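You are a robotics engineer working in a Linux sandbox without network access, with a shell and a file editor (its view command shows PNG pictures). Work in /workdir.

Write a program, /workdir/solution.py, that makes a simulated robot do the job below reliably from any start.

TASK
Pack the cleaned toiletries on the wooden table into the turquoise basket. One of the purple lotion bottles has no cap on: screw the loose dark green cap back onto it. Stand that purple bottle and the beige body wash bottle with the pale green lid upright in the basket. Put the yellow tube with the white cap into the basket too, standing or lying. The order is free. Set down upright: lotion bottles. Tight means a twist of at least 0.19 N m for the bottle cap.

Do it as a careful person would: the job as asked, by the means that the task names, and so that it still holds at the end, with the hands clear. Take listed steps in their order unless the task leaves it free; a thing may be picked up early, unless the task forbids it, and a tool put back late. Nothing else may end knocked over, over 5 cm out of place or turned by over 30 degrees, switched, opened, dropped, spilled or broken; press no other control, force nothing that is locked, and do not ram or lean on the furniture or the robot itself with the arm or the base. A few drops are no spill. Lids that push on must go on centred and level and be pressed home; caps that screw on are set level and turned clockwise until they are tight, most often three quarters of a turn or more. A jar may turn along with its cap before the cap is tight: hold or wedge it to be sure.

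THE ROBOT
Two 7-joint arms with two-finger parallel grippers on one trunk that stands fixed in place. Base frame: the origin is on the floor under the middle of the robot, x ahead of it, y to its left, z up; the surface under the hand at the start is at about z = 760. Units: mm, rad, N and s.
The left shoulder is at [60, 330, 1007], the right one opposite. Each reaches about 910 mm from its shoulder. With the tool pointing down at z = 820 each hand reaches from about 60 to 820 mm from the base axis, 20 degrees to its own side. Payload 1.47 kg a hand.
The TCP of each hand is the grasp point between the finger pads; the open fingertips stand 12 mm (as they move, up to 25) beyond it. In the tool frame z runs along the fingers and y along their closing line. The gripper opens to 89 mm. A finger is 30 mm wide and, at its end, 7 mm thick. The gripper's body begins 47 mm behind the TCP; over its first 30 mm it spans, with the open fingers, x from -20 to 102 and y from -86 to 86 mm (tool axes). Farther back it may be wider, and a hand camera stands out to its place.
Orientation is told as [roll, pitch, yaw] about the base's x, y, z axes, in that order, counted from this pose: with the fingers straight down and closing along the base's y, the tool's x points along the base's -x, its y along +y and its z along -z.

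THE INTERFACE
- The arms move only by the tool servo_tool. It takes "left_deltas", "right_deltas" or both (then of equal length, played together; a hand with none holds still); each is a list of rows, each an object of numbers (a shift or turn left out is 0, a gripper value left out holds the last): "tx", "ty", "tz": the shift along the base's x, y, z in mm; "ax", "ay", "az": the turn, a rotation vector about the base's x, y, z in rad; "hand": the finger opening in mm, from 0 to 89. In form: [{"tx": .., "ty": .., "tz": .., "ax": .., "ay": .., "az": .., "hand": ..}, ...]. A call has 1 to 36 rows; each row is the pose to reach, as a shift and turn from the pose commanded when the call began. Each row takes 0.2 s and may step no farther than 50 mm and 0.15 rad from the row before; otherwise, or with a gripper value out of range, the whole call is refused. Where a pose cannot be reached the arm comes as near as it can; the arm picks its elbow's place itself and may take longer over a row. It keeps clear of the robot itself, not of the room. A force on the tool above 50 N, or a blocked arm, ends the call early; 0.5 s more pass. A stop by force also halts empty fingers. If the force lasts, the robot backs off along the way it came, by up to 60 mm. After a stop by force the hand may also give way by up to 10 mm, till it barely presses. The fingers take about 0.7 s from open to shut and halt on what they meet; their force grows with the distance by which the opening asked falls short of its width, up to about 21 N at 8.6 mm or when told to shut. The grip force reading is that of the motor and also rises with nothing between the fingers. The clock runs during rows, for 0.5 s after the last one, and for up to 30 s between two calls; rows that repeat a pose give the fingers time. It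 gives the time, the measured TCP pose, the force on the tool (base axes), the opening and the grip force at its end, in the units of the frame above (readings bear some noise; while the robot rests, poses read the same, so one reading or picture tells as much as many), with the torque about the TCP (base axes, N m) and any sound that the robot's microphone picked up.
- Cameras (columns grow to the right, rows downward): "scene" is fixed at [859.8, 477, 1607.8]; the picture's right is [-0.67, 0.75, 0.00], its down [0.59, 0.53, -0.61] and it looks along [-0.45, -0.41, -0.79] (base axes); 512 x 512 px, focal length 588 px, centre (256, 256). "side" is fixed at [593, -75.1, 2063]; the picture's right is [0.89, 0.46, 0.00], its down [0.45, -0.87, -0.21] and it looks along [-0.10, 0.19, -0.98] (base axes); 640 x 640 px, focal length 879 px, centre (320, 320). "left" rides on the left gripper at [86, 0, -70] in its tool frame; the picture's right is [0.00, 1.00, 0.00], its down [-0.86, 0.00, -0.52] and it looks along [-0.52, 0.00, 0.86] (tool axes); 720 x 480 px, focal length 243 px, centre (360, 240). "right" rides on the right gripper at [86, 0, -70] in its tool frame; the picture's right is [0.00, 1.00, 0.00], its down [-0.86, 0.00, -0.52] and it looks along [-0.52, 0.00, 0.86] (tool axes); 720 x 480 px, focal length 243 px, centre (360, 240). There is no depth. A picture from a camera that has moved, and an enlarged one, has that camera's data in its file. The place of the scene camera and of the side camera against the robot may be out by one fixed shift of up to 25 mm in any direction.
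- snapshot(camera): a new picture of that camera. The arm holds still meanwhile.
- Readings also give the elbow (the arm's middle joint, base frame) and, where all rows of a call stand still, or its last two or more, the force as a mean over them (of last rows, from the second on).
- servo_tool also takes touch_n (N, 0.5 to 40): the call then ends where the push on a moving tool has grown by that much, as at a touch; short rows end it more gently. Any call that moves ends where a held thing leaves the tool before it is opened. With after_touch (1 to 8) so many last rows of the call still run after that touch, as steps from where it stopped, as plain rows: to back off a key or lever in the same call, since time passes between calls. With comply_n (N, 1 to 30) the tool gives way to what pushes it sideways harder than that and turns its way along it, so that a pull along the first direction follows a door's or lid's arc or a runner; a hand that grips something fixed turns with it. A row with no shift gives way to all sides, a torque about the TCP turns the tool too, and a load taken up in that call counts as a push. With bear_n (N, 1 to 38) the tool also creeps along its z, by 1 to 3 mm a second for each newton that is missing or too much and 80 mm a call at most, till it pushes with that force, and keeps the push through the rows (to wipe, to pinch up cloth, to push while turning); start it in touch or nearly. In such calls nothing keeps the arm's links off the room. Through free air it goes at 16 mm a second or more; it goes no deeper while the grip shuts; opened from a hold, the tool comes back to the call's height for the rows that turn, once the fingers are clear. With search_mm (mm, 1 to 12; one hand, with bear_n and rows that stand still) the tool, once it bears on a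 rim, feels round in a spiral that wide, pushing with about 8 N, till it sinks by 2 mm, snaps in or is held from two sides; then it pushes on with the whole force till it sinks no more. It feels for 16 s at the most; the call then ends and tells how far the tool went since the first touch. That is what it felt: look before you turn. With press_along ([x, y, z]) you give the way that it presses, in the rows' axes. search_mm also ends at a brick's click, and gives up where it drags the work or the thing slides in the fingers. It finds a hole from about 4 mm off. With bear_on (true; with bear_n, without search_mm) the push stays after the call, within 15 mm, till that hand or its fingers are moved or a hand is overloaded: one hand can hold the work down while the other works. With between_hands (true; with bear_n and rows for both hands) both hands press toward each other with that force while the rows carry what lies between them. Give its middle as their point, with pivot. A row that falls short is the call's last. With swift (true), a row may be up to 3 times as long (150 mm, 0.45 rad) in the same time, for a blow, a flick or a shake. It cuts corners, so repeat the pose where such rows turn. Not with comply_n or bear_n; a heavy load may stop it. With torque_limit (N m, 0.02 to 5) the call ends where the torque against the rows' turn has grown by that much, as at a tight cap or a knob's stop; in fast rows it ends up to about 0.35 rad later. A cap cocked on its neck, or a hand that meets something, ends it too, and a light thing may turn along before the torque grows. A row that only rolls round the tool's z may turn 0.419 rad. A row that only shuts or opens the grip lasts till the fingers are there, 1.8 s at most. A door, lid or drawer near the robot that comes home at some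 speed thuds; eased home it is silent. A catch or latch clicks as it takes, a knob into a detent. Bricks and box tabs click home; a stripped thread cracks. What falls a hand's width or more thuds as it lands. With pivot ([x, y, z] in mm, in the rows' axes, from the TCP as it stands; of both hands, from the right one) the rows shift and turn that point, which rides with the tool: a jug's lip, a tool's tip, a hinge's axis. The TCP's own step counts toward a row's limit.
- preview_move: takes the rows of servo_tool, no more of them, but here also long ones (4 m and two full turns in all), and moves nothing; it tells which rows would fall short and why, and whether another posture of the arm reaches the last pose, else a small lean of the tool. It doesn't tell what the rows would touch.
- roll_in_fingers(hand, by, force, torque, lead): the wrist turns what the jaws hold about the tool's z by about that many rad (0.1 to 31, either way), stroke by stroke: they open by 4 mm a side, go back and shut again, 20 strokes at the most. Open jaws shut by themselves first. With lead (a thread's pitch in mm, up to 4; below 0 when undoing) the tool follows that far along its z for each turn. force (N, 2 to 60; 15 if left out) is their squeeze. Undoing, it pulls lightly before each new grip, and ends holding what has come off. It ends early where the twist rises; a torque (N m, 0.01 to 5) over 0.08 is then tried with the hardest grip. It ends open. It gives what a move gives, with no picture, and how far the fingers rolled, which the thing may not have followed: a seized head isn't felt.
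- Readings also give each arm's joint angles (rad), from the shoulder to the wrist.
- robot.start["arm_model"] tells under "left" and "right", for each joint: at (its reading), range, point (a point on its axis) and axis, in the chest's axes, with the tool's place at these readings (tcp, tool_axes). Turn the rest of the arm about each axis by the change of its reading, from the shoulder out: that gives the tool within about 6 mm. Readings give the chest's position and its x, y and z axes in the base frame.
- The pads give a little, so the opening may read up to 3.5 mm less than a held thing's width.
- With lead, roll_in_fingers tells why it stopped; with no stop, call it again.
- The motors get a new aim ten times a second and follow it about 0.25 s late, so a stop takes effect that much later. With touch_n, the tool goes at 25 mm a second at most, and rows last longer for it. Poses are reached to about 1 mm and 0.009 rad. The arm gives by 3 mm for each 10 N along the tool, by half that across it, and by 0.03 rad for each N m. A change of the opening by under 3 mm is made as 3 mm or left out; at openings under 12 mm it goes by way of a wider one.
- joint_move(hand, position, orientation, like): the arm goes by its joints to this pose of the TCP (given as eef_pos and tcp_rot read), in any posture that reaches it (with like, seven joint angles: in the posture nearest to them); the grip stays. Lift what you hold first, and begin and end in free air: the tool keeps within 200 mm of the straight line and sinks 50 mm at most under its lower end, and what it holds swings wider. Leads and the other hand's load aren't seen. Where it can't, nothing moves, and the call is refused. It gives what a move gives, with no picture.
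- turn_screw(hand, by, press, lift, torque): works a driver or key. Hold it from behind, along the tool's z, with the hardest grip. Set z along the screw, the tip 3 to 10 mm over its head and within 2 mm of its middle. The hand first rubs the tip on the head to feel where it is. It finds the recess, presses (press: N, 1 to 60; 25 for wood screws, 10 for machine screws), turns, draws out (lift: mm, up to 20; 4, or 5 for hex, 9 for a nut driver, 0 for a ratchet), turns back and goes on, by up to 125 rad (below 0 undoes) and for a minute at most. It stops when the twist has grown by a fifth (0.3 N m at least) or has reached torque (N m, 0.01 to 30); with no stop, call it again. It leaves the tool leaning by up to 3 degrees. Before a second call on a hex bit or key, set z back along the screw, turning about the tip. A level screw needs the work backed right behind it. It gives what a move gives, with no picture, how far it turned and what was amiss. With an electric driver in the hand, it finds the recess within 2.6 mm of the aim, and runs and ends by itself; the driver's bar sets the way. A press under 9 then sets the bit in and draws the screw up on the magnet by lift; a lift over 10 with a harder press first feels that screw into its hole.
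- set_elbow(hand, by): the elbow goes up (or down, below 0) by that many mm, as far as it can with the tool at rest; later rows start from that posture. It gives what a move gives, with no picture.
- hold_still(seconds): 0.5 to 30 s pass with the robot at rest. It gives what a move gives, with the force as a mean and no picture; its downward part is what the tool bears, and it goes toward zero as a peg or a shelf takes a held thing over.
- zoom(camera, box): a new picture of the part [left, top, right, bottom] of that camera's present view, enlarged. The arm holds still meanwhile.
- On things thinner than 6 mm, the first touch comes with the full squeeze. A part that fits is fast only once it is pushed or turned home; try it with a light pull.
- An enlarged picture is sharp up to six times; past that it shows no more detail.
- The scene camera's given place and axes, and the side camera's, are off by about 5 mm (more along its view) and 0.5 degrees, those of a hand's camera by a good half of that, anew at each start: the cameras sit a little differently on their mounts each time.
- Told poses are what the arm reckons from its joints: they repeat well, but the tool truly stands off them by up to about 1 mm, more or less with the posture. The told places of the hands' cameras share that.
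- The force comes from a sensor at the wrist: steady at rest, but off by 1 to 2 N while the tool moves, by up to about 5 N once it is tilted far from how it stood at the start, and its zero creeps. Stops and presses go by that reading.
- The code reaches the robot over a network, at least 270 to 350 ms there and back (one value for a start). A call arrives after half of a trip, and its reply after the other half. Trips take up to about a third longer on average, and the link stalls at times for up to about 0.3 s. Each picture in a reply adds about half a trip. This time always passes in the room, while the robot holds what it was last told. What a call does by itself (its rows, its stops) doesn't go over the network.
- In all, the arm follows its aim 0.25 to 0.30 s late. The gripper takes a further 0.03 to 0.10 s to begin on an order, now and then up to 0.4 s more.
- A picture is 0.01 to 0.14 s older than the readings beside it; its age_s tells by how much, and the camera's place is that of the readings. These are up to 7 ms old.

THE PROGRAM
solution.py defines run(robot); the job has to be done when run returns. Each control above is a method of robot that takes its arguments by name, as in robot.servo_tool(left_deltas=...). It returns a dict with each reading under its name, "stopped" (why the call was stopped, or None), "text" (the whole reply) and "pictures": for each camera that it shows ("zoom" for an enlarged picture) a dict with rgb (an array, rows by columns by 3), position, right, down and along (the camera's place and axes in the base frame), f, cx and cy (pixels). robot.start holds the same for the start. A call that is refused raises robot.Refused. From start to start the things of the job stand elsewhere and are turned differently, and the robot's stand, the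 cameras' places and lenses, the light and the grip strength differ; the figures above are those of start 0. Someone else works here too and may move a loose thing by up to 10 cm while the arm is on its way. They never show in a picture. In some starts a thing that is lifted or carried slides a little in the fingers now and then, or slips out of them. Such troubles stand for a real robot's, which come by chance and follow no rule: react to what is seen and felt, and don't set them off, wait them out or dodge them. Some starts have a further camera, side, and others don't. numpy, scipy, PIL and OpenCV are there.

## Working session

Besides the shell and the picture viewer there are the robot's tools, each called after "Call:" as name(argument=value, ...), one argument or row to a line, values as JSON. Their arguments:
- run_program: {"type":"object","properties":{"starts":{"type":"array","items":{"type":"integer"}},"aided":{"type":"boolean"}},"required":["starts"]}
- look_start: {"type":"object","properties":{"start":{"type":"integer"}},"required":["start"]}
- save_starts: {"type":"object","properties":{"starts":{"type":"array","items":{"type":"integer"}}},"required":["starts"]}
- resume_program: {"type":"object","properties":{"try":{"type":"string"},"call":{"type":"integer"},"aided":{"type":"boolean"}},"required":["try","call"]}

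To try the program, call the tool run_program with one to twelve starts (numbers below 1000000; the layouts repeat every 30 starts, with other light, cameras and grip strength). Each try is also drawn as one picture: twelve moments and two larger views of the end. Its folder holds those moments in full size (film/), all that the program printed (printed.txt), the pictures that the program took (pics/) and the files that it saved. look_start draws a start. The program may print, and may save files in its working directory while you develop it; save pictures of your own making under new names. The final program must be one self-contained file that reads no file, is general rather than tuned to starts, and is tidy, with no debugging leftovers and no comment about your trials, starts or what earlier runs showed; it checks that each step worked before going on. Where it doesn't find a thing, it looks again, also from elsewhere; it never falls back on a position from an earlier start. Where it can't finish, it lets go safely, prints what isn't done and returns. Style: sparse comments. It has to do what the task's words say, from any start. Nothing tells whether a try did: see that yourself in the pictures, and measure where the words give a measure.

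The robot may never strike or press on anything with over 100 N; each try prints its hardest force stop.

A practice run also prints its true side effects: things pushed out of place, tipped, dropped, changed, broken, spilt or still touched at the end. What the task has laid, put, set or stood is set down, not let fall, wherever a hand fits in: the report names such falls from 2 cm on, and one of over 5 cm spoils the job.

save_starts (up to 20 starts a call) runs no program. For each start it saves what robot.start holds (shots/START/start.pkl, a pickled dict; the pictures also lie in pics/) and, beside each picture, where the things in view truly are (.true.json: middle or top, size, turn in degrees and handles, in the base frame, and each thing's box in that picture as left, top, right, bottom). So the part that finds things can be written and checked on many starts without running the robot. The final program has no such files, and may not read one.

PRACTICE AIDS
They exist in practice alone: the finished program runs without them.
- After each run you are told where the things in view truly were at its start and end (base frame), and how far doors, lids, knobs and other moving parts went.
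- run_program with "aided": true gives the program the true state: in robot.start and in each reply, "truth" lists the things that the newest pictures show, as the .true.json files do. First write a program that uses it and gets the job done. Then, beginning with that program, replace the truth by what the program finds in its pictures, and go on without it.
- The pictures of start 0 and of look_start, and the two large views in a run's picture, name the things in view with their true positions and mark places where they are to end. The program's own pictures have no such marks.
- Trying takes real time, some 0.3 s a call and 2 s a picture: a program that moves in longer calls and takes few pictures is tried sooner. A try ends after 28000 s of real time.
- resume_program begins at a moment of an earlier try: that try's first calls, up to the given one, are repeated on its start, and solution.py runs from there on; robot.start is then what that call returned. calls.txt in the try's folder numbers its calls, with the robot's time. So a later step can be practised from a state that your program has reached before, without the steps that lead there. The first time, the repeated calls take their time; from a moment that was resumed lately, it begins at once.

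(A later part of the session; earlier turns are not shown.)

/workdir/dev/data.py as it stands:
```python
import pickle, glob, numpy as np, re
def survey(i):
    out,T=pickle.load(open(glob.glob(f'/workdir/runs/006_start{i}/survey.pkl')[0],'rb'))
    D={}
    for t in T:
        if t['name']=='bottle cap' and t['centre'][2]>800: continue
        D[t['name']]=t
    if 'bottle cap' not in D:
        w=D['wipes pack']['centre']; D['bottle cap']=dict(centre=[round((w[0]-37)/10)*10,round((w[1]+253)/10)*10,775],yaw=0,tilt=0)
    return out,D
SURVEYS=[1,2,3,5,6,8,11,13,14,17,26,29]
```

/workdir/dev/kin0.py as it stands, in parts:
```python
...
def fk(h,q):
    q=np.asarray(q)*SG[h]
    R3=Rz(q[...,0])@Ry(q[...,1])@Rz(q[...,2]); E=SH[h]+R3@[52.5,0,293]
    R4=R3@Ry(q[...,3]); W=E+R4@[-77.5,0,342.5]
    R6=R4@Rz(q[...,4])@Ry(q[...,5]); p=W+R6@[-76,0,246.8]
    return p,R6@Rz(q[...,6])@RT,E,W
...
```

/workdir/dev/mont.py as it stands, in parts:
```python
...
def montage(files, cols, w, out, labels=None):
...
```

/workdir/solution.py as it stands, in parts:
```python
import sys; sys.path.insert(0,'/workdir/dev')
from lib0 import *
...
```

View /workdir/view/a.png

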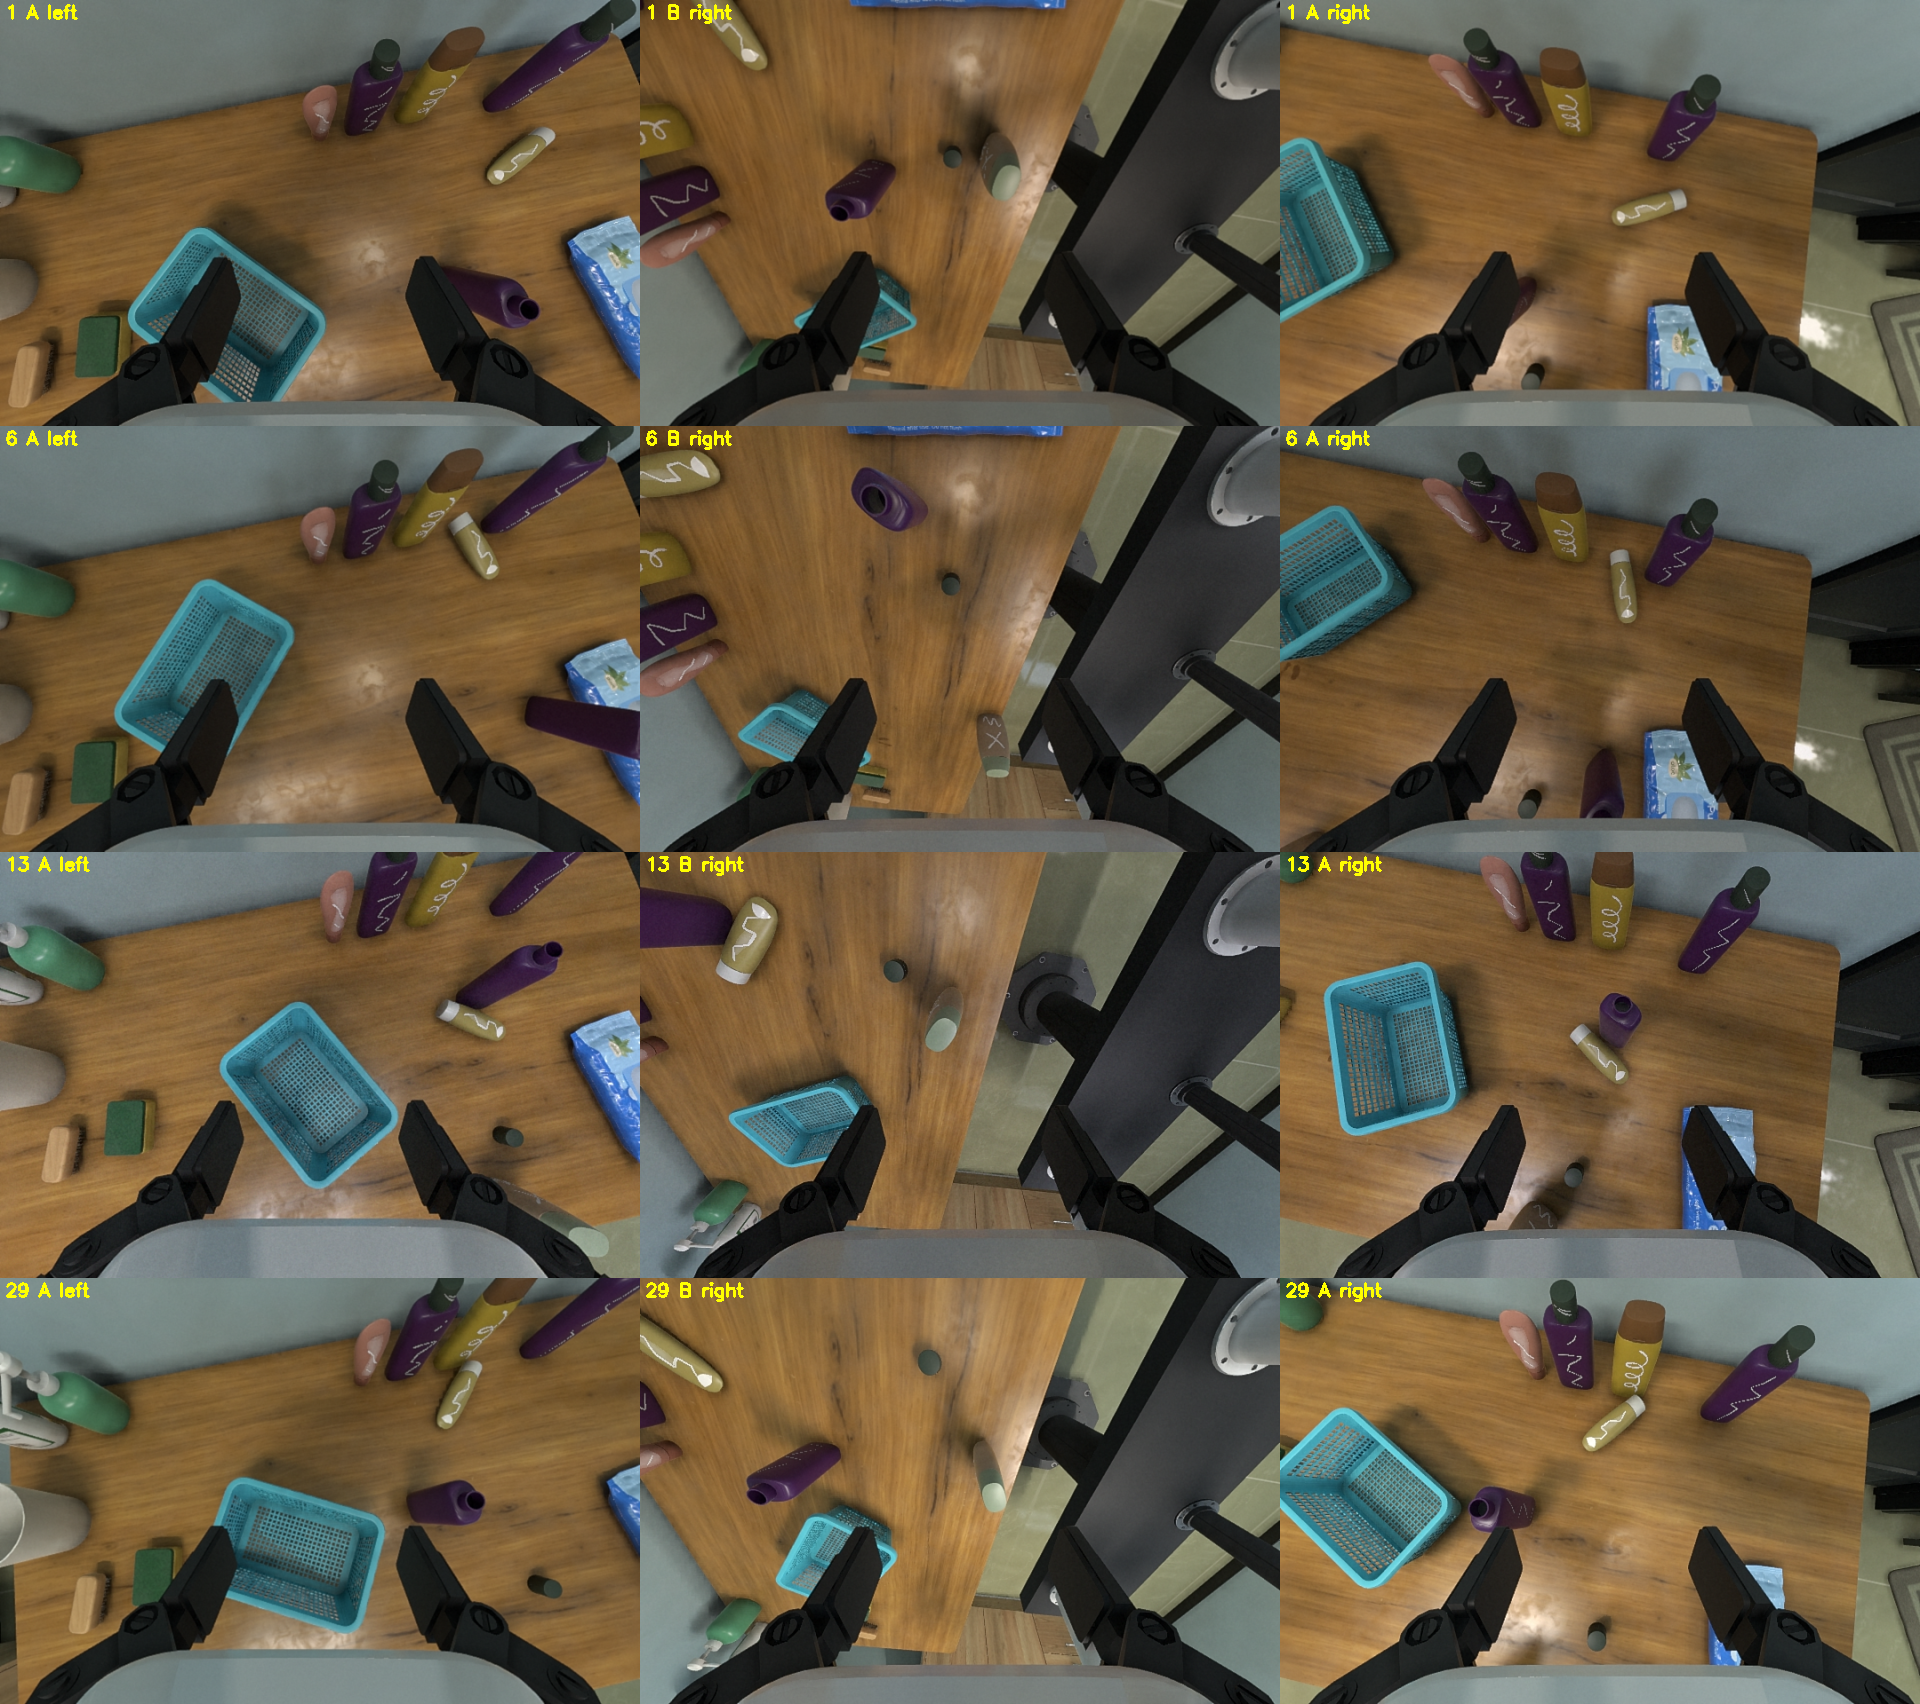

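```bash
mkdir -p /workdir/src; cd /workdir; cat > src/p1_base.py <<'E'
"""Caps the open lotion bottle and packs it, the body wash and the tube into the basket.

Units are mm, rad and N, in the base frame. A thing's place is (x, y, z, yaw). A tool pose is
(x, y, z, heading, tilt): the jaws close level, the camera is on the side of the heading, and
a positive tilt swings the fingers out toward the heading.
"""
from collections import namedtuple

import cv2
import numpy as np
from scipy import ndimage
from scipy.spatial.transform import Rotation

TABLE = 760.0
TALLEST = 195.0
HANDS = ('left', 'right')
SIDE = {'left': 1, 'right': -1}
rad = np.radians


# ---------------------------------------------------------------- geometry

def rot_z(angle):
    c, s = np.cos(angle), np.sin(angle)
    o = np.zeros_like(c)
    return np.stack([c, -s, o, s, c, o, o, o, o + 1], -1).reshape(np.shape(angle) + (3, 3))


def rot_y(angle):
    c, s = np.cos(angle), np.sin(angle)
    o = np.zeros_like(c)
    return np.stack([c, o, s, o, o + 1, o, -s, o, c], -1).reshape(np.shape(angle) + (3, 3))


def wrap(angle, period=2 * np.pi):
    return (angle + period / 2) % period - period / 2


def tool_axes(pose):
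    return (rot_z(pose[..., 3]) @ rot_y(-pose[..., 4])) * [1, -1, -1]


def from_tool(pose, points):
    return pose[..., None, :3] + points @ np.swapaxes(tool_axes(pose), -1, -2)


def from_place(place, points):
    return place[..., None, :3] + points @ np.swapaxes(rot_z(place[..., 3]), -1, -2)


def raised(pose, by):
    out = np.array(pose, float) + np.zeros(np.shape(by) + (1,))
    out[..., 2] += by
    return out


# ---------------------------------------------------------------- the arms

SHOULDER = {hand: np.array([60.0, 330 * SIDE[hand], 1007]) for hand in HANDS}
JOINT_SIGN = {'left': np.array([-1, 1, -1, 1, -1, 1, -1]), 'right': np.ones(7)}
JOINT_MIN = np.array([-3.054, -2.024, -3.054, -0.05, -3.054, -1.658, -3.054])
JOINT_MAX = np.array([3.054, 2.059, 3.054, 3.159, 3.054, 3.106, 3.054])
UPPER_ARM = np.array([52.5, 0, 293])
FOREARM = np.array([-77.5, 0, 342.5])
WRIST = np.array([-76, 0, 246.8])
L1, L2 = np.linalg.norm(UPPER_ARM), np.linalg.norm(FOREARM)


def azimuth(hand, pose):
    return np.arctan2(pose[..., 1] - SHOULDER[hand][1], pose[..., 0] - SHOULDER[hand][0])


def twist(hand, pose):
    """How far the wrist is turned from its middle."""
    return wrap(pose[..., 3] - azimuth(hand, pose))


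def reach_left(hand, pose):
    """By how many mm the arm could stretch farther at this pose."""
    along = tool_axes(pose)[..., 2]
    offset = SHOULDER[hand] - pose[..., :3] + WRIST[2] * along
    axial = (offset * along).sum(-1)
    across = np.linalg.norm(offset - axial[..., None] * along, axis=-1)
    return L1 + L2 - np.hypot(axial, across + WRIST[0])


def postures(hand, pose):
    """The joint angles that reach a pose, sampled over the last joint."""
    q7 = np.linspace(-3.04, 3.04, 153)
    r6 = (tool_axes(pose) * [-1, -1, 1]) @ rot_z(-q7)
    wrist = pose[:3] - r6 @ WRIST - SHOULDER[hand]
    span = np.linalg.norm(wrist, axis=-1)
    bend = (span ** 2 - L1 ** 2 - L2 ** 2) / (2 * L1 * L2)
    q7, r6, wrist, span, bend = (v[abs(bend) < 1] for v in (q7, r6, wrist, span, bend))
    q4 = np.arccos(bend) + np.arctan2(UPPER_ARM[0], UPPER_ARM[2]) - np.arctan2(FOREARM[0], FOREARM[2])
    folded = rot_y(q4) @ FOREARM + UPPER_ARM
    lean = np.arctan2(folded[:, 0], folded[:, 2])
    ray = wrist / span[:, None]
    axial = (ray * r6[:, :, 1]).sum(-1)
    across = r6[:, :, 1] - axial[:, None] * ray
    size = np.linalg.norm(across, axis=-1) + 1e-9
    across /= size[:, None]
    swivel = -axial / np.tan(q4 - lean) / size
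    found = []
    for side in (1, -1):
        out = swivel[:, None] * across + side * np.sqrt(np.clip(1 - swivel ** 2, 0, 1))[:, None] * np.cross(ray, across)
        r3 = np.stack([out, np.cross(ray, out), ray], -1) @ rot_y(-lean)
        rest = (r3 @ rot_y(q4)).transpose(0, 2, 1) @ r6
        q5 = np.arctan2(-rest[:, 0, 1], rest[:, 1, 1])
        q6 = wrap(np.arctan2(-rest[:, 2, 0], rest[:, 2, 2]) - 0.7) + 0.7
        for flip in (1, -1):
            q1 = np.arctan2(flip * r3[:, 1, 2], flip * r3[:, 0, 2])
            q2 = flip * np.arccos(np.clip(r3[:, 2, 2], -1, 1))
            q3 = np.arctan2(flip * r3[:, 2, 1], -flip * r3[:, 2, 0])
            q = np.stack([q1, q2, q3, q4, q5, q6, q7], -1)[abs(swivel) < 1] * JOINT_SIGN[hand]
            found.append(q[((q > JOINT_MIN) & (q < JOINT_MAX)).all(-1)])
    return np.concatenate(found)


def easy_posture(hand, pose):
    """The posture with the elbow up and the joints off their limits, or None."""
    q = postures(hand, pose)
    if not len(q):
        return None
    strain = np.clip(0.5 - np.minimum(q - JOINT_MIN, JOINT_MAX - q), 0, 1)
    return q[np.argmin(q[:, 2] ** 2 + 0.4 * q[:, 4] ** 2 + 12 * (strain ** 2).sum(1))]


def arm_balls(hand, joints):
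    """Balls (x, y, z, radius) that cover the arm from the shoulder to the wrist."""
    q = np.asarray(joints) * JOINT_SIGN[hand]
    r3 = rot_z(q[0]) @ rot_y(q[1]) @ rot_z(q[2])
    r4 = r3 @ rot_y(q[3])
    elbow = SHOULDER[hand] + r3 @ UPPER_ARM
    wrist = elbow + r4 @ FOREARM
    upper = [(*c, 68) for c in np.linspace(SHOULDER[hand], elbow, 6)]
    return np.array(upper + [(*(wrist - back * r4[:, 2]), 58) for back in range(0, 350, 45)])


def fingertip(opening):
    return np.interp(opening, [40, 60, 75, 89], [24.5, 21, 17.3, 12])


def hand_balls(opening):
    """Balls (x, y, z, radius) in the tool frame that cover the gripper and its camera."""
    tip, half = fingertip(opening), opening / 2
    knuckle = [np.interp(opening, [0, 40, 60, 89], v) for v in ([44, 62, 70, 79], [-45, -54, -60, -73])]
    finger = [(x, half + 3.5, tip - back, 3.5) for x in (-12.5, 0, 12.5) for back in (3.5, 14, 25, 36)]
    finger += [(0, half + 7, tip - back, 7.5) for back in (18, 30)]
    finger += [(0, y, z, 10) for y, z in np.linspace([half + 12, tip - 46], knuckle, 4)]
    finger += [(0, knuckle[0] - 14, knuckle[1] - 16, 14), (0, 22, -88, 31), (0, 14, -120, 38), (0, 14, -160, 40)]
    finger += [(x, y, -59, 12) for x in (-12, 12) for y in (13, 40)]
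    finger += [(-47, 10, z, 13) for z in (-94, -111)]
    middle = [(94, 0, -84, 23), (65, 0, -107, 14), (0, 0, -210, 48), (0, 0, -255, 52)]
    return np.array(finger + [(x, -y, z, r) for x, y, z, r in finger] + middle)


def hand_at(pose, opening):
    balls = hand_balls(opening)
    return from_tool(pose, balls[:, :3]), balls[:, 3]


# ---------------------------------------------------------------- the things

def solid(squareness, rings):
    """Surface points of a solid given by rings of (height, half length, half width)."""
    t = np.linspace(0, 2 * np.pi, 24, endpoint=False)
    unit = np.stack([np.cos(t), np.sin(t)], -1)
    unit = np.sign(unit) * abs(unit) ** (2 / squareness)
    return np.concatenate([np.c_[unit * (a, b), np.full(len(t), z)] for z, a, b in rings])


def laid(points, middle, height, slope=0.0):
    """The points of a standing solid, laid on its flat side with its top toward +x."""
    return (points[:, [2, 0, 1]] - [middle, 0, 0]) @ rot_y(-slope).T + [0, 0, height]


# parts: (colour, points), drawn in this order; posts: (x, half length, half width, corner, top)
Shape = namedtuple('Shape', 'parts posts period')
FLASK = solid(4, [(0, 30, 18.5), (130, 30.5, 19), (138, 26, 17), (144, 14, 13)])
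NECK = solid(2, [(144, 12, 12), (160, 12, 12)])
CAP = solid(2, [(0, 16, 16), (30, 16, 16)])
WASH = solid(2.5, [(0, 32, 17.5), (10, 34.5, 18.5), (30, 36.5, 19.5), (55, 37.7, 20), (80, 36.5, 19.5), (115, 31, 18)])
LID = solid(2.5, [(115, 31, 18), (144, 23.5, 15.5)])
TUBE = solid(2, [(0, 6, 2), (6, 14, 5), (18, 19, 9), (50, 21, 14), (90, 20.5, 17), (113.5, 18.5, 17.5)])
TUBE_CAP = solid(2, [(113.5, 18, 18), (135.5, 18, 18)])
SHAPES = {
    'basket': Shape([('turquoise', solid(9, [(0, 108, 69), (74, 131, 92), (80, 131, 92)]))], [], np.pi),
    'open': Shape([('purple', FLASK), ('purple', NECK)], [(0, 30.5, 19, 9, 142), (0, 12, 12, 12, 160)], np.pi),
    'capped': Shape([('purple', FLASK), ('green', CAP + [0, 0, 145])],
                    [(0, 30.5, 19, 9, 142), (0, 16, 16, 16, 175)], np.pi),
    'cap': Shape([('green', CAP)], [(0, 16, 16, 16, 30)], 0),
    'wash': Shape([('beige', WASH), ('mint', LID)], [(0, 37.7, 20, 18, 115), (0, 29, 17.5, 16, 144)], np.pi),
    'tube': Shape([('yellow', laid(TUBE, 62.5, 14, rad(5))), ('white', laid(TUBE_CAP, 62.5, 14, rad(5)))],
                  [(-6, 56.5, 21, 19, 24), (25, 48, 20, 6, 38)], 2 * np.pi),
}
RIM, BASKET_FLOOR = 80.0, 4.0
E
cat > build.sh <<'E'
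#!/bin/sh
cd /workdir; python - "$@" <<'P'
import glob,sys
s='\n\n'.join(open(f).read() for f in sorted(glob.glob('src/p*.py')))
open('dev/main.py','w').write(s)
if len(sys.argv)>1: open('solution.py','w').write(s+('' if sys.argv[1]=='final' else '\n\n'+open('dev/hook.py').read()))
P
E
chmod +x build.sh; ./build.sh; cat > /tmp/t.py <<'E'
import sys; sys.path.insert(0,'dev')
from data import *; from main import *
import kin0
for i in SURVEYS[:12]:
    out,D=survey(i)
    s=''
    for h in HANDS:
        for tag,hh,p,r in out:
            if hh!=h or tag not in('start','A','B'): continue
            g=np.stack(np.meshgrid(np.arange(450,900,10),np.arange(-300,400,10),[760]),-1).reshape(-1,3)
            d=g-p['position']; z=d@p['along']; u=p['cx']+p['f']*(d@p['right'])/z; v=p['cy']+p['f']*(d@p['down'])/z
            k=(z>0)&(u>0)&(u<719)&(v>0)&(v<280)
            s+=' %3d,%3d,%3d'%tuple(np.median(p['rgb'][v[k].astype(int),u[k].astype(int)],0))
        s+=' f%.0f |'%p['f']
    print(i,s)
print(D.keys())
pose=np.array([600,-100,900,.3,.4]); q=easy_posture('right',pose); print(q,kin0.fk('right',q)[0],np.abs(kin0.fk('right',q)[1]-tool_axes(pose)).max(),reach_left('right',pose))
E
python /tmp/t.py
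```

```text
1  109, 82, 46 117, 87, 49 114, 84, 46 f243 | 108, 78, 42 125, 88, 46 124, 89, 46 f243 |
2   97, 76, 46  92, 74, 45  84, 74, 46 f243 |  83, 65, 40  96, 74, 45  92, 75, 46 f243 |
3  120, 86, 48 119, 93, 54 120, 95, 55 f243 | 161,115, 66 143,103, 57 114,101, 62 f243 |
5  104, 81, 46  92, 78, 47 114, 90, 51 f243 |  97, 78, 46  93, 72, 41 101, 83, 48 f243 |
6  111, 81, 46  99, 74, 41 115, 89, 50 f243 | 104, 76, 42 121, 87, 49 103, 77, 43 f243 |
8   93, 70, 37  83, 62, 34  92, 70, 38 f243 |  89, 66, 37 106, 77, 43  94, 71, 40 f243 |
11  102, 80, 47  94, 75, 46  92, 77, 48 f243 |  99, 77, 47 114, 87, 54 106, 81, 50 f243 |
13  130, 98, 59 110, 90, 58 119, 98, 62 f243 | 125, 93, 55 128, 96, 58  94, 94, 64 f243 |
14  109, 81, 43 108, 83, 44 112, 84, 43 f243 | 104, 75, 40 105, 75, 37 100, 76, 39 f243 |
17   98, 74, 40  95, 77, 45  87, 69, 38 f243 | 103, 73, 40 106, 77, 42  88, 82, 48 f243 |
26   72, 74, 46  86, 68, 36  91, 66, 34 f243 |  90, 76, 43 104, 74, 39 107, 73, 37 f243 |
29  130, 99, 56 110, 95, 59 110, 92, 54 f243 | 140,106, 61 142,107, 61 119,110, 65 f243 |
dict_keys(['slim lotion bottle', 'basket', 'body wash bottle', 'sun lotion tube', 'plastic basket', 'body wash bottle lid', 'bottle cap', 'wipes pack flap', 'wet wipe', 'wipes pack', 'face wash tube', 'sponge', 'wide lotion bottle', 'tube cap', 'shampoo bottle lid', 'shampoo bottle', 'tall lotion bottle'])
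[ 0.39660383  0.23965939  0.01137176  2.09471068 -0.11104017  0.41153058
  0.2       ] [ 599.99999956 -100.0000002   899.99999774] 3.812182458595714e-09 217.77465988806136
```

```bash
cd /workdir; rm -f view/a.png; cat > dev/lab.py <<'E'
import sys; sys.path.insert(0,'/workdir/dev')
from main import *
def proj(p,P):
    d=P-p['position']; z=d@p['along']
    return np.stack([p['cx']+p['f']*(d@p['right'])/z,p['cy']+p['f']*(d@p['down'])/z],-1),z
NAMES={'slim lotion bottle':'open','body wash bottle':'wash','sun lotion tube':'tube','plastic basket':'basket','bottle cap':'cap'}
def places(D):
    return {k:np.array([*D[n]['centre'][:2],760,rad(D[n]['yaw']-(90 if k=='tube' else 0))],float) for n,k in NAMES.items() if n in D}
def others(D):
    o=[]
    for n,c in(('wipes pack','blue'),('face wash tube','pink'),('sponge','sponge'),('wide lotion bottle','purple2'),('tall lotion bottle','purple2'),('shampoo bottle','gold')):
        if n in D:
            t=D[n]; a,b,h=np.array(t['size'])/2
            if t['tilt']>30: a=b=h; h=20
            o.append((c,from_place(np.array([*t['centre'][:2],760,rad(t['yaw'])]),solid(4,[(0,a,b),(2*h,a,b)]))))
    return o
def label(p,r,hand,D):
    L=np.full(p['rgb'].shape[:2],-1,int); names=[]; items=[]
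    cx,cy=D['bottle cap']['centre'][:2]; ox,oy=cx-540,cy+100
    g=np.stack(np.meshgrid(np.arange(380,960,1.5)+ox,np.arange(-420,500,1.5)+oy,[760.]),-1).reshape(-1,3)
    uv,z=proj(p,g); k=(z>20)&(uv>=0).all(1)&(uv<[719,479]).all(1); m=np.zeros(L.shape,np.uint8); m[uv[k,1].astype(int),uv[k,0].astype(int)]=1
    m=cv2.morphologyEx(m,cv2.MORPH_CLOSE,np.ones((5,5))); names.append('wood'); L[m>0]=0
    for k,pl in places(D).items():
        for j,(c,pts) in enumerate(SHAPES[k].parts): items.append((-np.linalg.norm(pl[:2]-p['position'][:2])+j*.1,c,from_place(pl,pts)))
    for c,P in others(D): items.append((-np.linalg.norm(P.mean(0)[:2]-p['position'][:2]),c,P))
    for _,c,P in sorted(items,key=lambda t:t[0]):
        uv,z=proj(p,P)
        if z.min()<15: continue
        m=np.zeros(L.shape,np.uint8); cv2.fillConvexPoly(m,cv2.convexHull(np.clip(uv,-3000,3000).astype(np.int32)),1)
        if c not in names: names.append(c)
        L[cv2.dilate(m,np.ones((15,15) if c in('blue','pink','sponge','purple2','gold') else (9,9)))>0]=-1; L[cv2.erode(m,np.ones((7,7)))>0]=names.index(c)
    m=np.zeros(L.shape,np.uint8); m[425:]=1
    for s in(1,-1): cv2.fillPoly(m,[np.array([(360+s*x,y) for x,y in((85,275),(130,275),(200,390),(330,470),(80,470),(70,400))])],1)
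    L[m>0]=-1
    return L,names
E
cat > /tmp/t.py <<'E'
import sys; sys.path.insert(0,'dev')
from data import *; from lab import *; from mont import *
ims=[]
for i in (2,8,17):
    out,D=survey(i)
    for tag,h,p,r in out:
        if (tag,h) in(('start','right'),('B','left'),('tube','right')):
            im=p['rgb'][...,::-1].copy()
            for k,pl in places(D).items():
                for c,pts in SHAPES[k].parts:
                    uv,z=proj(p,from_place(pl,pts))
                    if z.min()>15: cv2.polylines(im,[cv2.convexHull((uv*16).astype(np.int32))],True,(0,255,255),1,16,4)
            pose=np.r_[r[h+'_eef_pos']]; from lib0 import Rof; R=Rof(r[h+'_tcp_rot']); B=hand_balls(r[h+'_opening'])
            uv,z=proj(p,pose+B[:,:3]@R.T)
            for (u,v),zz,rr in zip(uv,z,B[:,3]):
                if zz>30: cv2.circle(im,(int(u),int(v)),int(rr*243/zz),(0,0,255),1)
            ims.append(im)
montage(ims,3,660,'view/a.png')
E
python /tmp/t.py
```

```text
(no output)
```

View /workdir/view/a.png

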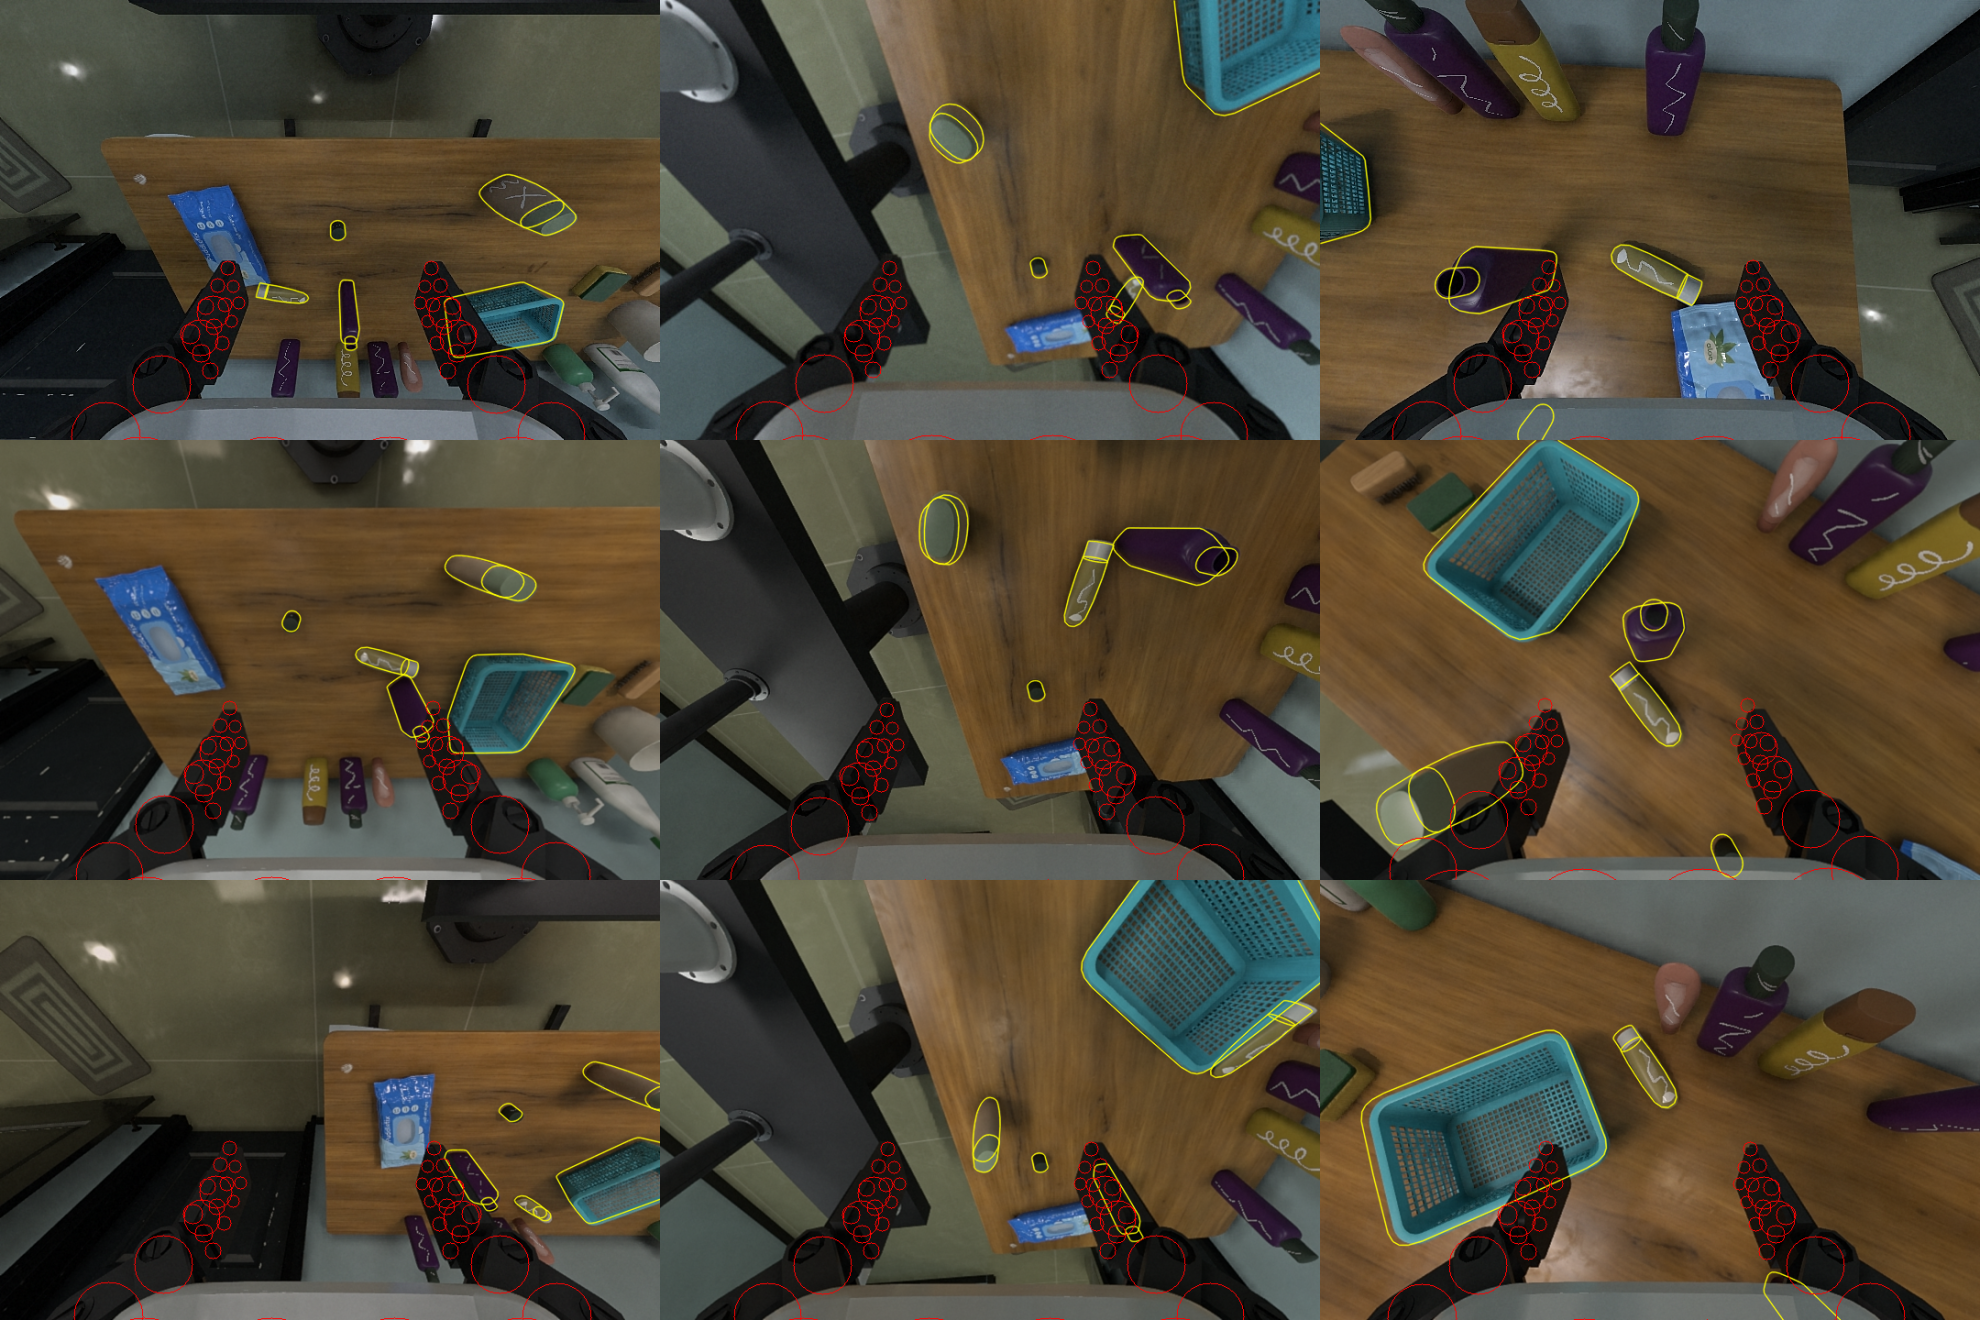

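```bash
cd /workdir; rm -f view/a.png; cat > /tmp/t.py <<'E'
import sys; sys.path.insert(0,'dev')
from data import *; from lab import *; from mont import *
import collections
S=collections.defaultdict(list); rng=np.random.default_rng(0)
def feat(rgb):
    f=np.log(cv2.GaussianBlur(rgb.astype(np.float32),(0,0),0.8)+4)
    return np.stack([f[...,0]-f[...,1],f[...,2]-f[...,1],f.mean(-1)],-1)
for i in SURVEYS:
    out,D=survey(i); line=''
    for h in HANDS:
        V=[]
        for tag,hh,p,r in out:
            if hh!=h: continue
            L,names=label(p,r,h,D); F=feat(p['rgb']); V.append((F,L,names))
        ref=np.median([np.median(F[L==0],0) for F,L,n in V],0)
        line+=' %s ref %s sd %s'%(h[0],np.round(ref,2),np.round(np.std([np.median(F[L==0],0) for F,L,n in V],0),2))
        for F,L,names in V:
            for k,n in enumerate(names):
                x=F[L==k]-ref
                if len(x): S[n].append(x[rng.integers(0,len(x),min(len(x),1500 if n=='wood' else 200))])
    print(i,line)
S={k:np.concatenate(v) for k,v in S.items()}
pickle.dump(S,open('/tmp/S.pkl','wb'))
ims=[];lab=[]
for n,x in S.items():
    im=np.zeros((400,300,3),np.uint8)
    for off,(a,b,ra,rb,hh) in ((0,(0,1,(-1.3,.7),(-.7,1.7),240)),(240,(1,2,(-.7,1.7),(-2,1.2),160))):
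        H=np.histogram2d(x[:,b],x[:,a],(hh,300),(rb,ra))[0][::-1]; W=np.histogram2d(S['wood'][:,b],S['wood'][:,a],(hh,300),(rb,ra))[0][::-1]
        im[off:off+hh,:,1]=np.clip(np.log1p(H)*90,0,255); im[off:off+hh,:,2]=np.clip(np.log1p(W)*60,0,255)
    im[240]=255; im[:,0]=255; im[0]=255; ims.append(im); lab.append(n)
    print(n,len(x),np.round(np.percentile(x,[10,50,90],axis=0).T,2).tolist())
montage(ims,7,300,'view/a.png',lab)
E
python /tmp/t.py
```

```text
1  l ref [ 0.3  -0.57  4.45] sd [0.01 0.02 0.03] r ref [ 0.33 -0.6   4.44] sd [0.01 0.02 0.03]
2  l ref [ 0.24 -0.49  4.32] sd [0.01 0.02 0.01] r ref [ 0.25 -0.47  4.3 ] sd [0.   0.01 0.06]
3  l ref [ 0.32 -0.56  4.52] sd [0.01 0.02 0.04] r ref [ 0.32 -0.55  4.62] sd [0.01 0.02 0.05]Traceback (most recent call last):
  File "/tmp/t.py", line 14, in <module>
    L,names=label(p,r,h,D); F=feat(p['rgb']); V.append((F,L,names))
            ~~~~~^^^^^^^^^
  File "/workdir/dev/lab.py", line 25, in label
    for c,P in others(D): items.append((-np.linalg.norm(P.mean(0)[:2]-p['position'][:2]),c,P))
               ~~~~~~^^^
  File "/workdir/dev/lab.py", line 13, in others
    t=D[n]; a,b,h=np.array(t['size'])/2
                           ~^^^^^^^^
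KeyError: 'size'
```

View /workdir/view/a.png

```text
The path /workdir/view/a.png does not exist. Please provide a valid path.
```

```bash
cd /workdir; sed -i "s/        if n in D:$/        if n in D and 'size' in D[n]:/" dev/lab.py; python /tmp/t.py
```

```text
1  l ref [ 0.3  -0.57  4.45] sd [0.01 0.02 0.03] r ref [ 0.33 -0.6   4.44] sd [0.01 0.02 0.03]
2  l ref [ 0.24 -0.49  4.32] sd [0.01 0.02 0.01] r ref [ 0.25 -0.47  4.3 ] sd [0.   0.01 0.06]
3  l ref [ 0.32 -0.56  4.52] sd [0.01 0.02 0.04] r ref [ 0.32 -0.55  4.62] sd [0.01 0.02 0.05]
5  l ref [ 0.25 -0.54  4.42] sd [0.01 0.01 0.07] r ref [ 0.24 -0.51  4.35] sd [0.01 0.02 0.04]
6  l ref [ 0.29 -0.55  4.38] sd [0.01 0.02 0.05] r ref [ 0.31 -0.55  4.33] sd [0.01 0.02 0.05]
8  l ref [ 0.29 -0.58  4.25] sd [0.   0.01 0.07] r ref [ 0.3  -0.56  4.26] sd [0.01 0.02 0.03]
11  l ref [ 0.23 -0.49  4.35] sd [0.01 0.02 0.03] r ref [ 0.26 -0.44  4.39] sd [0.01 0.01 0.06]
13  l ref [ 0.29 -0.51  4.56] sd [0.   0.01 0.06] r ref [ 0.29 -0.49  4.5 ] sd [0.01 0.02 0.05]
14  l ref [ 0.31 -0.62  4.4 ] sd [0.01 0.02 0.03] r ref [ 0.32 -0.64  4.3 ] sd [0.   0.01 0.04]
17  l ref [ 0.29 -0.58  4.3 ] sd [0.01 0.02 0.08] r ref [ 0.33 -0.58  4.32] sd [0.01 0.02 0.03]
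26  l ref [ 0.31 -0.6   4.26] sd [0.   0.01 0.06] r ref [ 0.34 -0.58  4.33] sd [0.01 0.02 0.07]
29  l ref [ 0.27 -0.54  4.51] sd [0.   0.02 0.03] r ref [ 0.27 -0.53  4.65] sd [0.01 0.03 0.03]
wood 180000 [[-0.04, 0.0, 0.03], [-0.07, -0.0, 0.14], [-0.19, 0.0, 0.18]]
purple2 21269 [[-0.36, 0.26, 0.41], [0.51, 1.08, 1.28], [-0.98, -0.73, -0.13]]
gold 18793 [[-0.18, -0.11, 0.03], [-0.49, -0.36, 0.27], [-0.49, -0.15, 0.29]]
pink 20353 [[-0.07, 0.02, 0.12], [-0.08, 0.02, 0.46], [-0.51, -0.15, 0.14]]
blue 19966 [[-0.95, -0.58, -0.38], [0.63, 0.86, 1.1], [-0.26, 0.32, 0.67]]
turquoise 21686 [[-1.11, -0.9, -0.59], [0.53, 0.61, 0.65], [-0.36, 0.07, 0.38]]
purple 20244 [[-0.0, 0.29, 0.4], [0.67, 1.08, 1.28], [-1.12, -0.8, -0.43]]
green 15474 [[-0.45, -0.38, -0.23], [0.17, 0.39, 0.45], [-1.26, -0.5, -0.24]]
beige 17772 [[-0.16, -0.12, -0.08], [0.23, 0.31, 0.38], [-0.4, -0.11, 0.22]]
mint 16374 [[-0.39, -0.37, -0.34], [0.31, 0.36, 0.39], [-0.2, 0.31, 0.52]]
yellow 19073 [[-0.26, -0.21, -0.18], [0.02, 0.16, 0.43], [0.02, 0.27, 0.64]]
white 12339 [[-0.31, -0.28, -0.18], [0.03, 0.48, 0.52], [0.03, 0.44, 0.72]]
```

View /workdir/view/a.png

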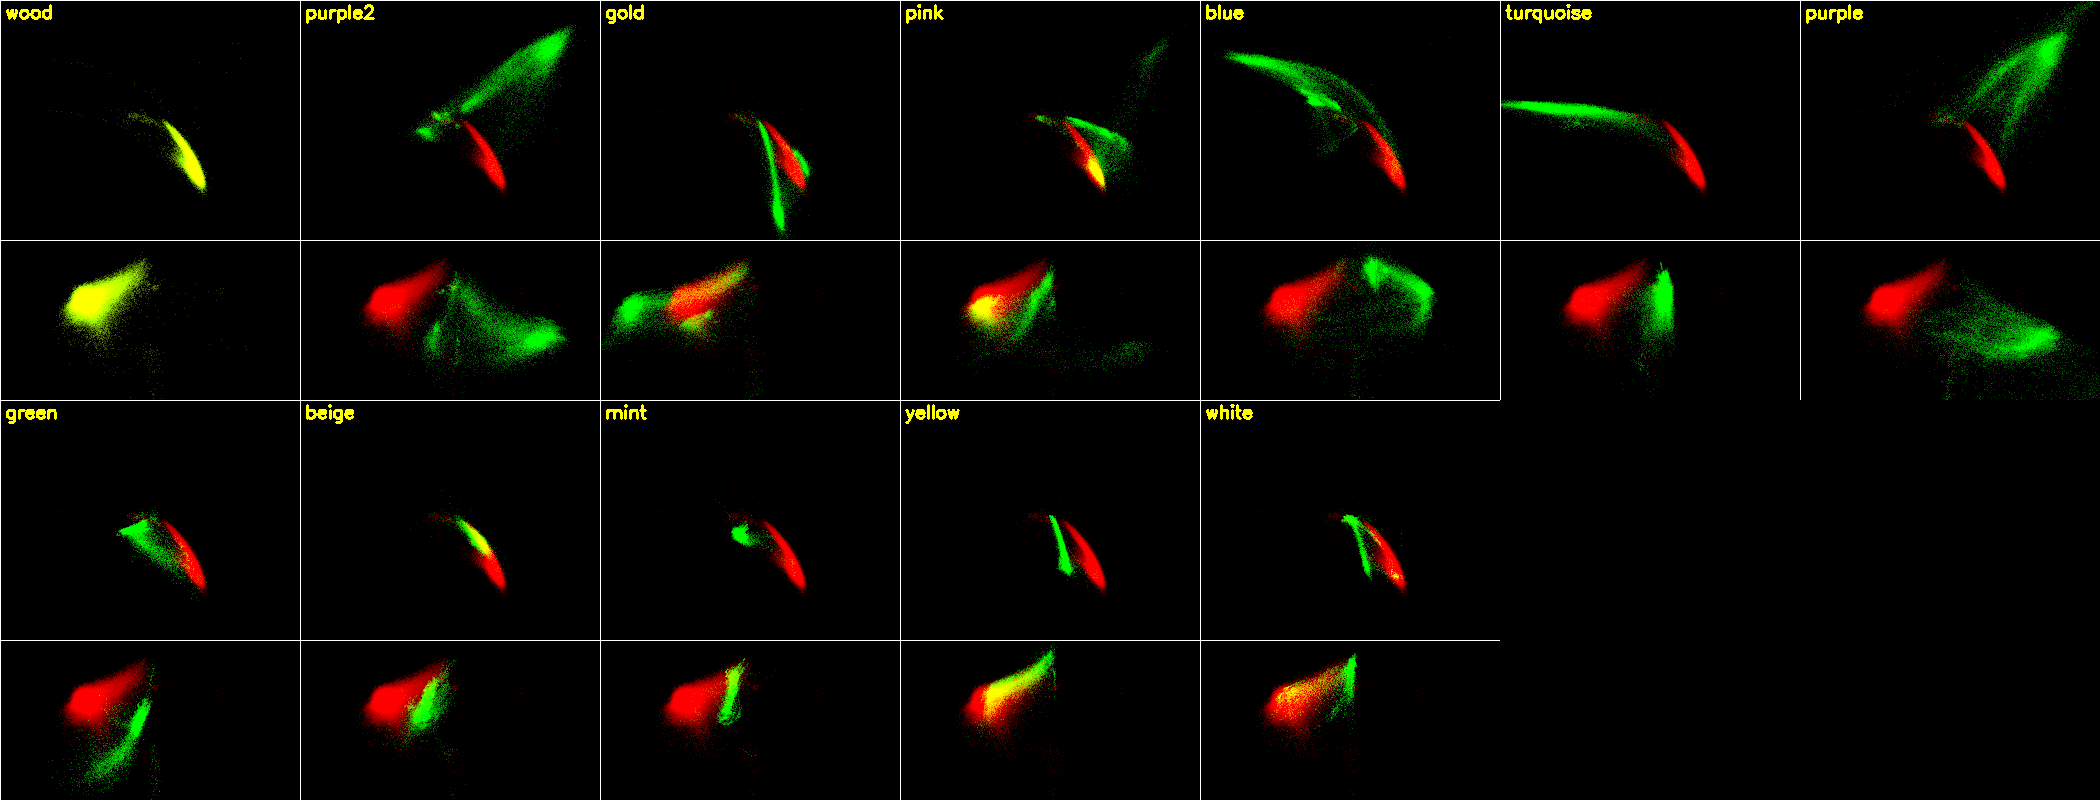

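```bash
cd /workdir; rm -f view/a.png; cat > /tmp/t.py <<'E'
import sys; sys.path.insert(0,'dev')
from data import *; from lab import *; from mont import *; from lib0 import Rof
ims=[]
for i,h in ((13,'right'),(3,'right'),(29,'left')):
    out,D=survey(i)
    tag,hh,p,r=[o for o in out if o[1]==h and o[0]=='A'][0]
    im=(255*(p['rgb'][...,::-1]/255.)**.5).astype(np.uint8)[260:440,200:520]; k=5; im=cv2.resize(im,None,fx=k,fy=k,interpolation=cv2.INTER_CUBIC)
    R=Rof(r[h+'_tcp_rot']); w=r[h+'_opening']/2
    for s in(1,-1):
        B=np.array([(x,s*(w+y),12-z) for x in(-15,15) for y in(0,7) for z in(0,40)])
        uv,z=proj(p,r[h+'_eef_pos']+B@R.T); uv=((uv-[200,260])+.5)*k-.5
        for a in range(8):
            for b in(1,2,4):
                if not a&b: cv2.line(im,tuple(uv[a].astype(int)),tuple(uv[a|b].astype(int)),(0,255,255),1)
    ims.append(im)
    print(R.T@(np.array(p['position'])-r[h+'_eef_pos']),R.T@p['along'],R.T@p['right'],p['cx'],p['cy'])
montage(ims,2,1000,'view/a.png')
E
python /tmp/t.py
```

```text
[ 85.87898227  -0.44842484 -69.90199796] [-0.51655113 -0.00103897  0.85622475] [-7.59824917e-04  1.00001938e+00  7.75707159e-04] 360.0 240.0
[ 86.28192633   0.61233456 -70.16177189] [-0.5174732  -0.00129921  0.85569703] [-8.19393895e-04  1.00000347e+00  1.08474738e-03] 360.0 240.0
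[ 85.68174502   0.48831154 -70.46786589] [-0.51571805  0.00198941  0.85684855] [ 0.00180254  0.99994119 -0.00133497] 360.0 240.0
```

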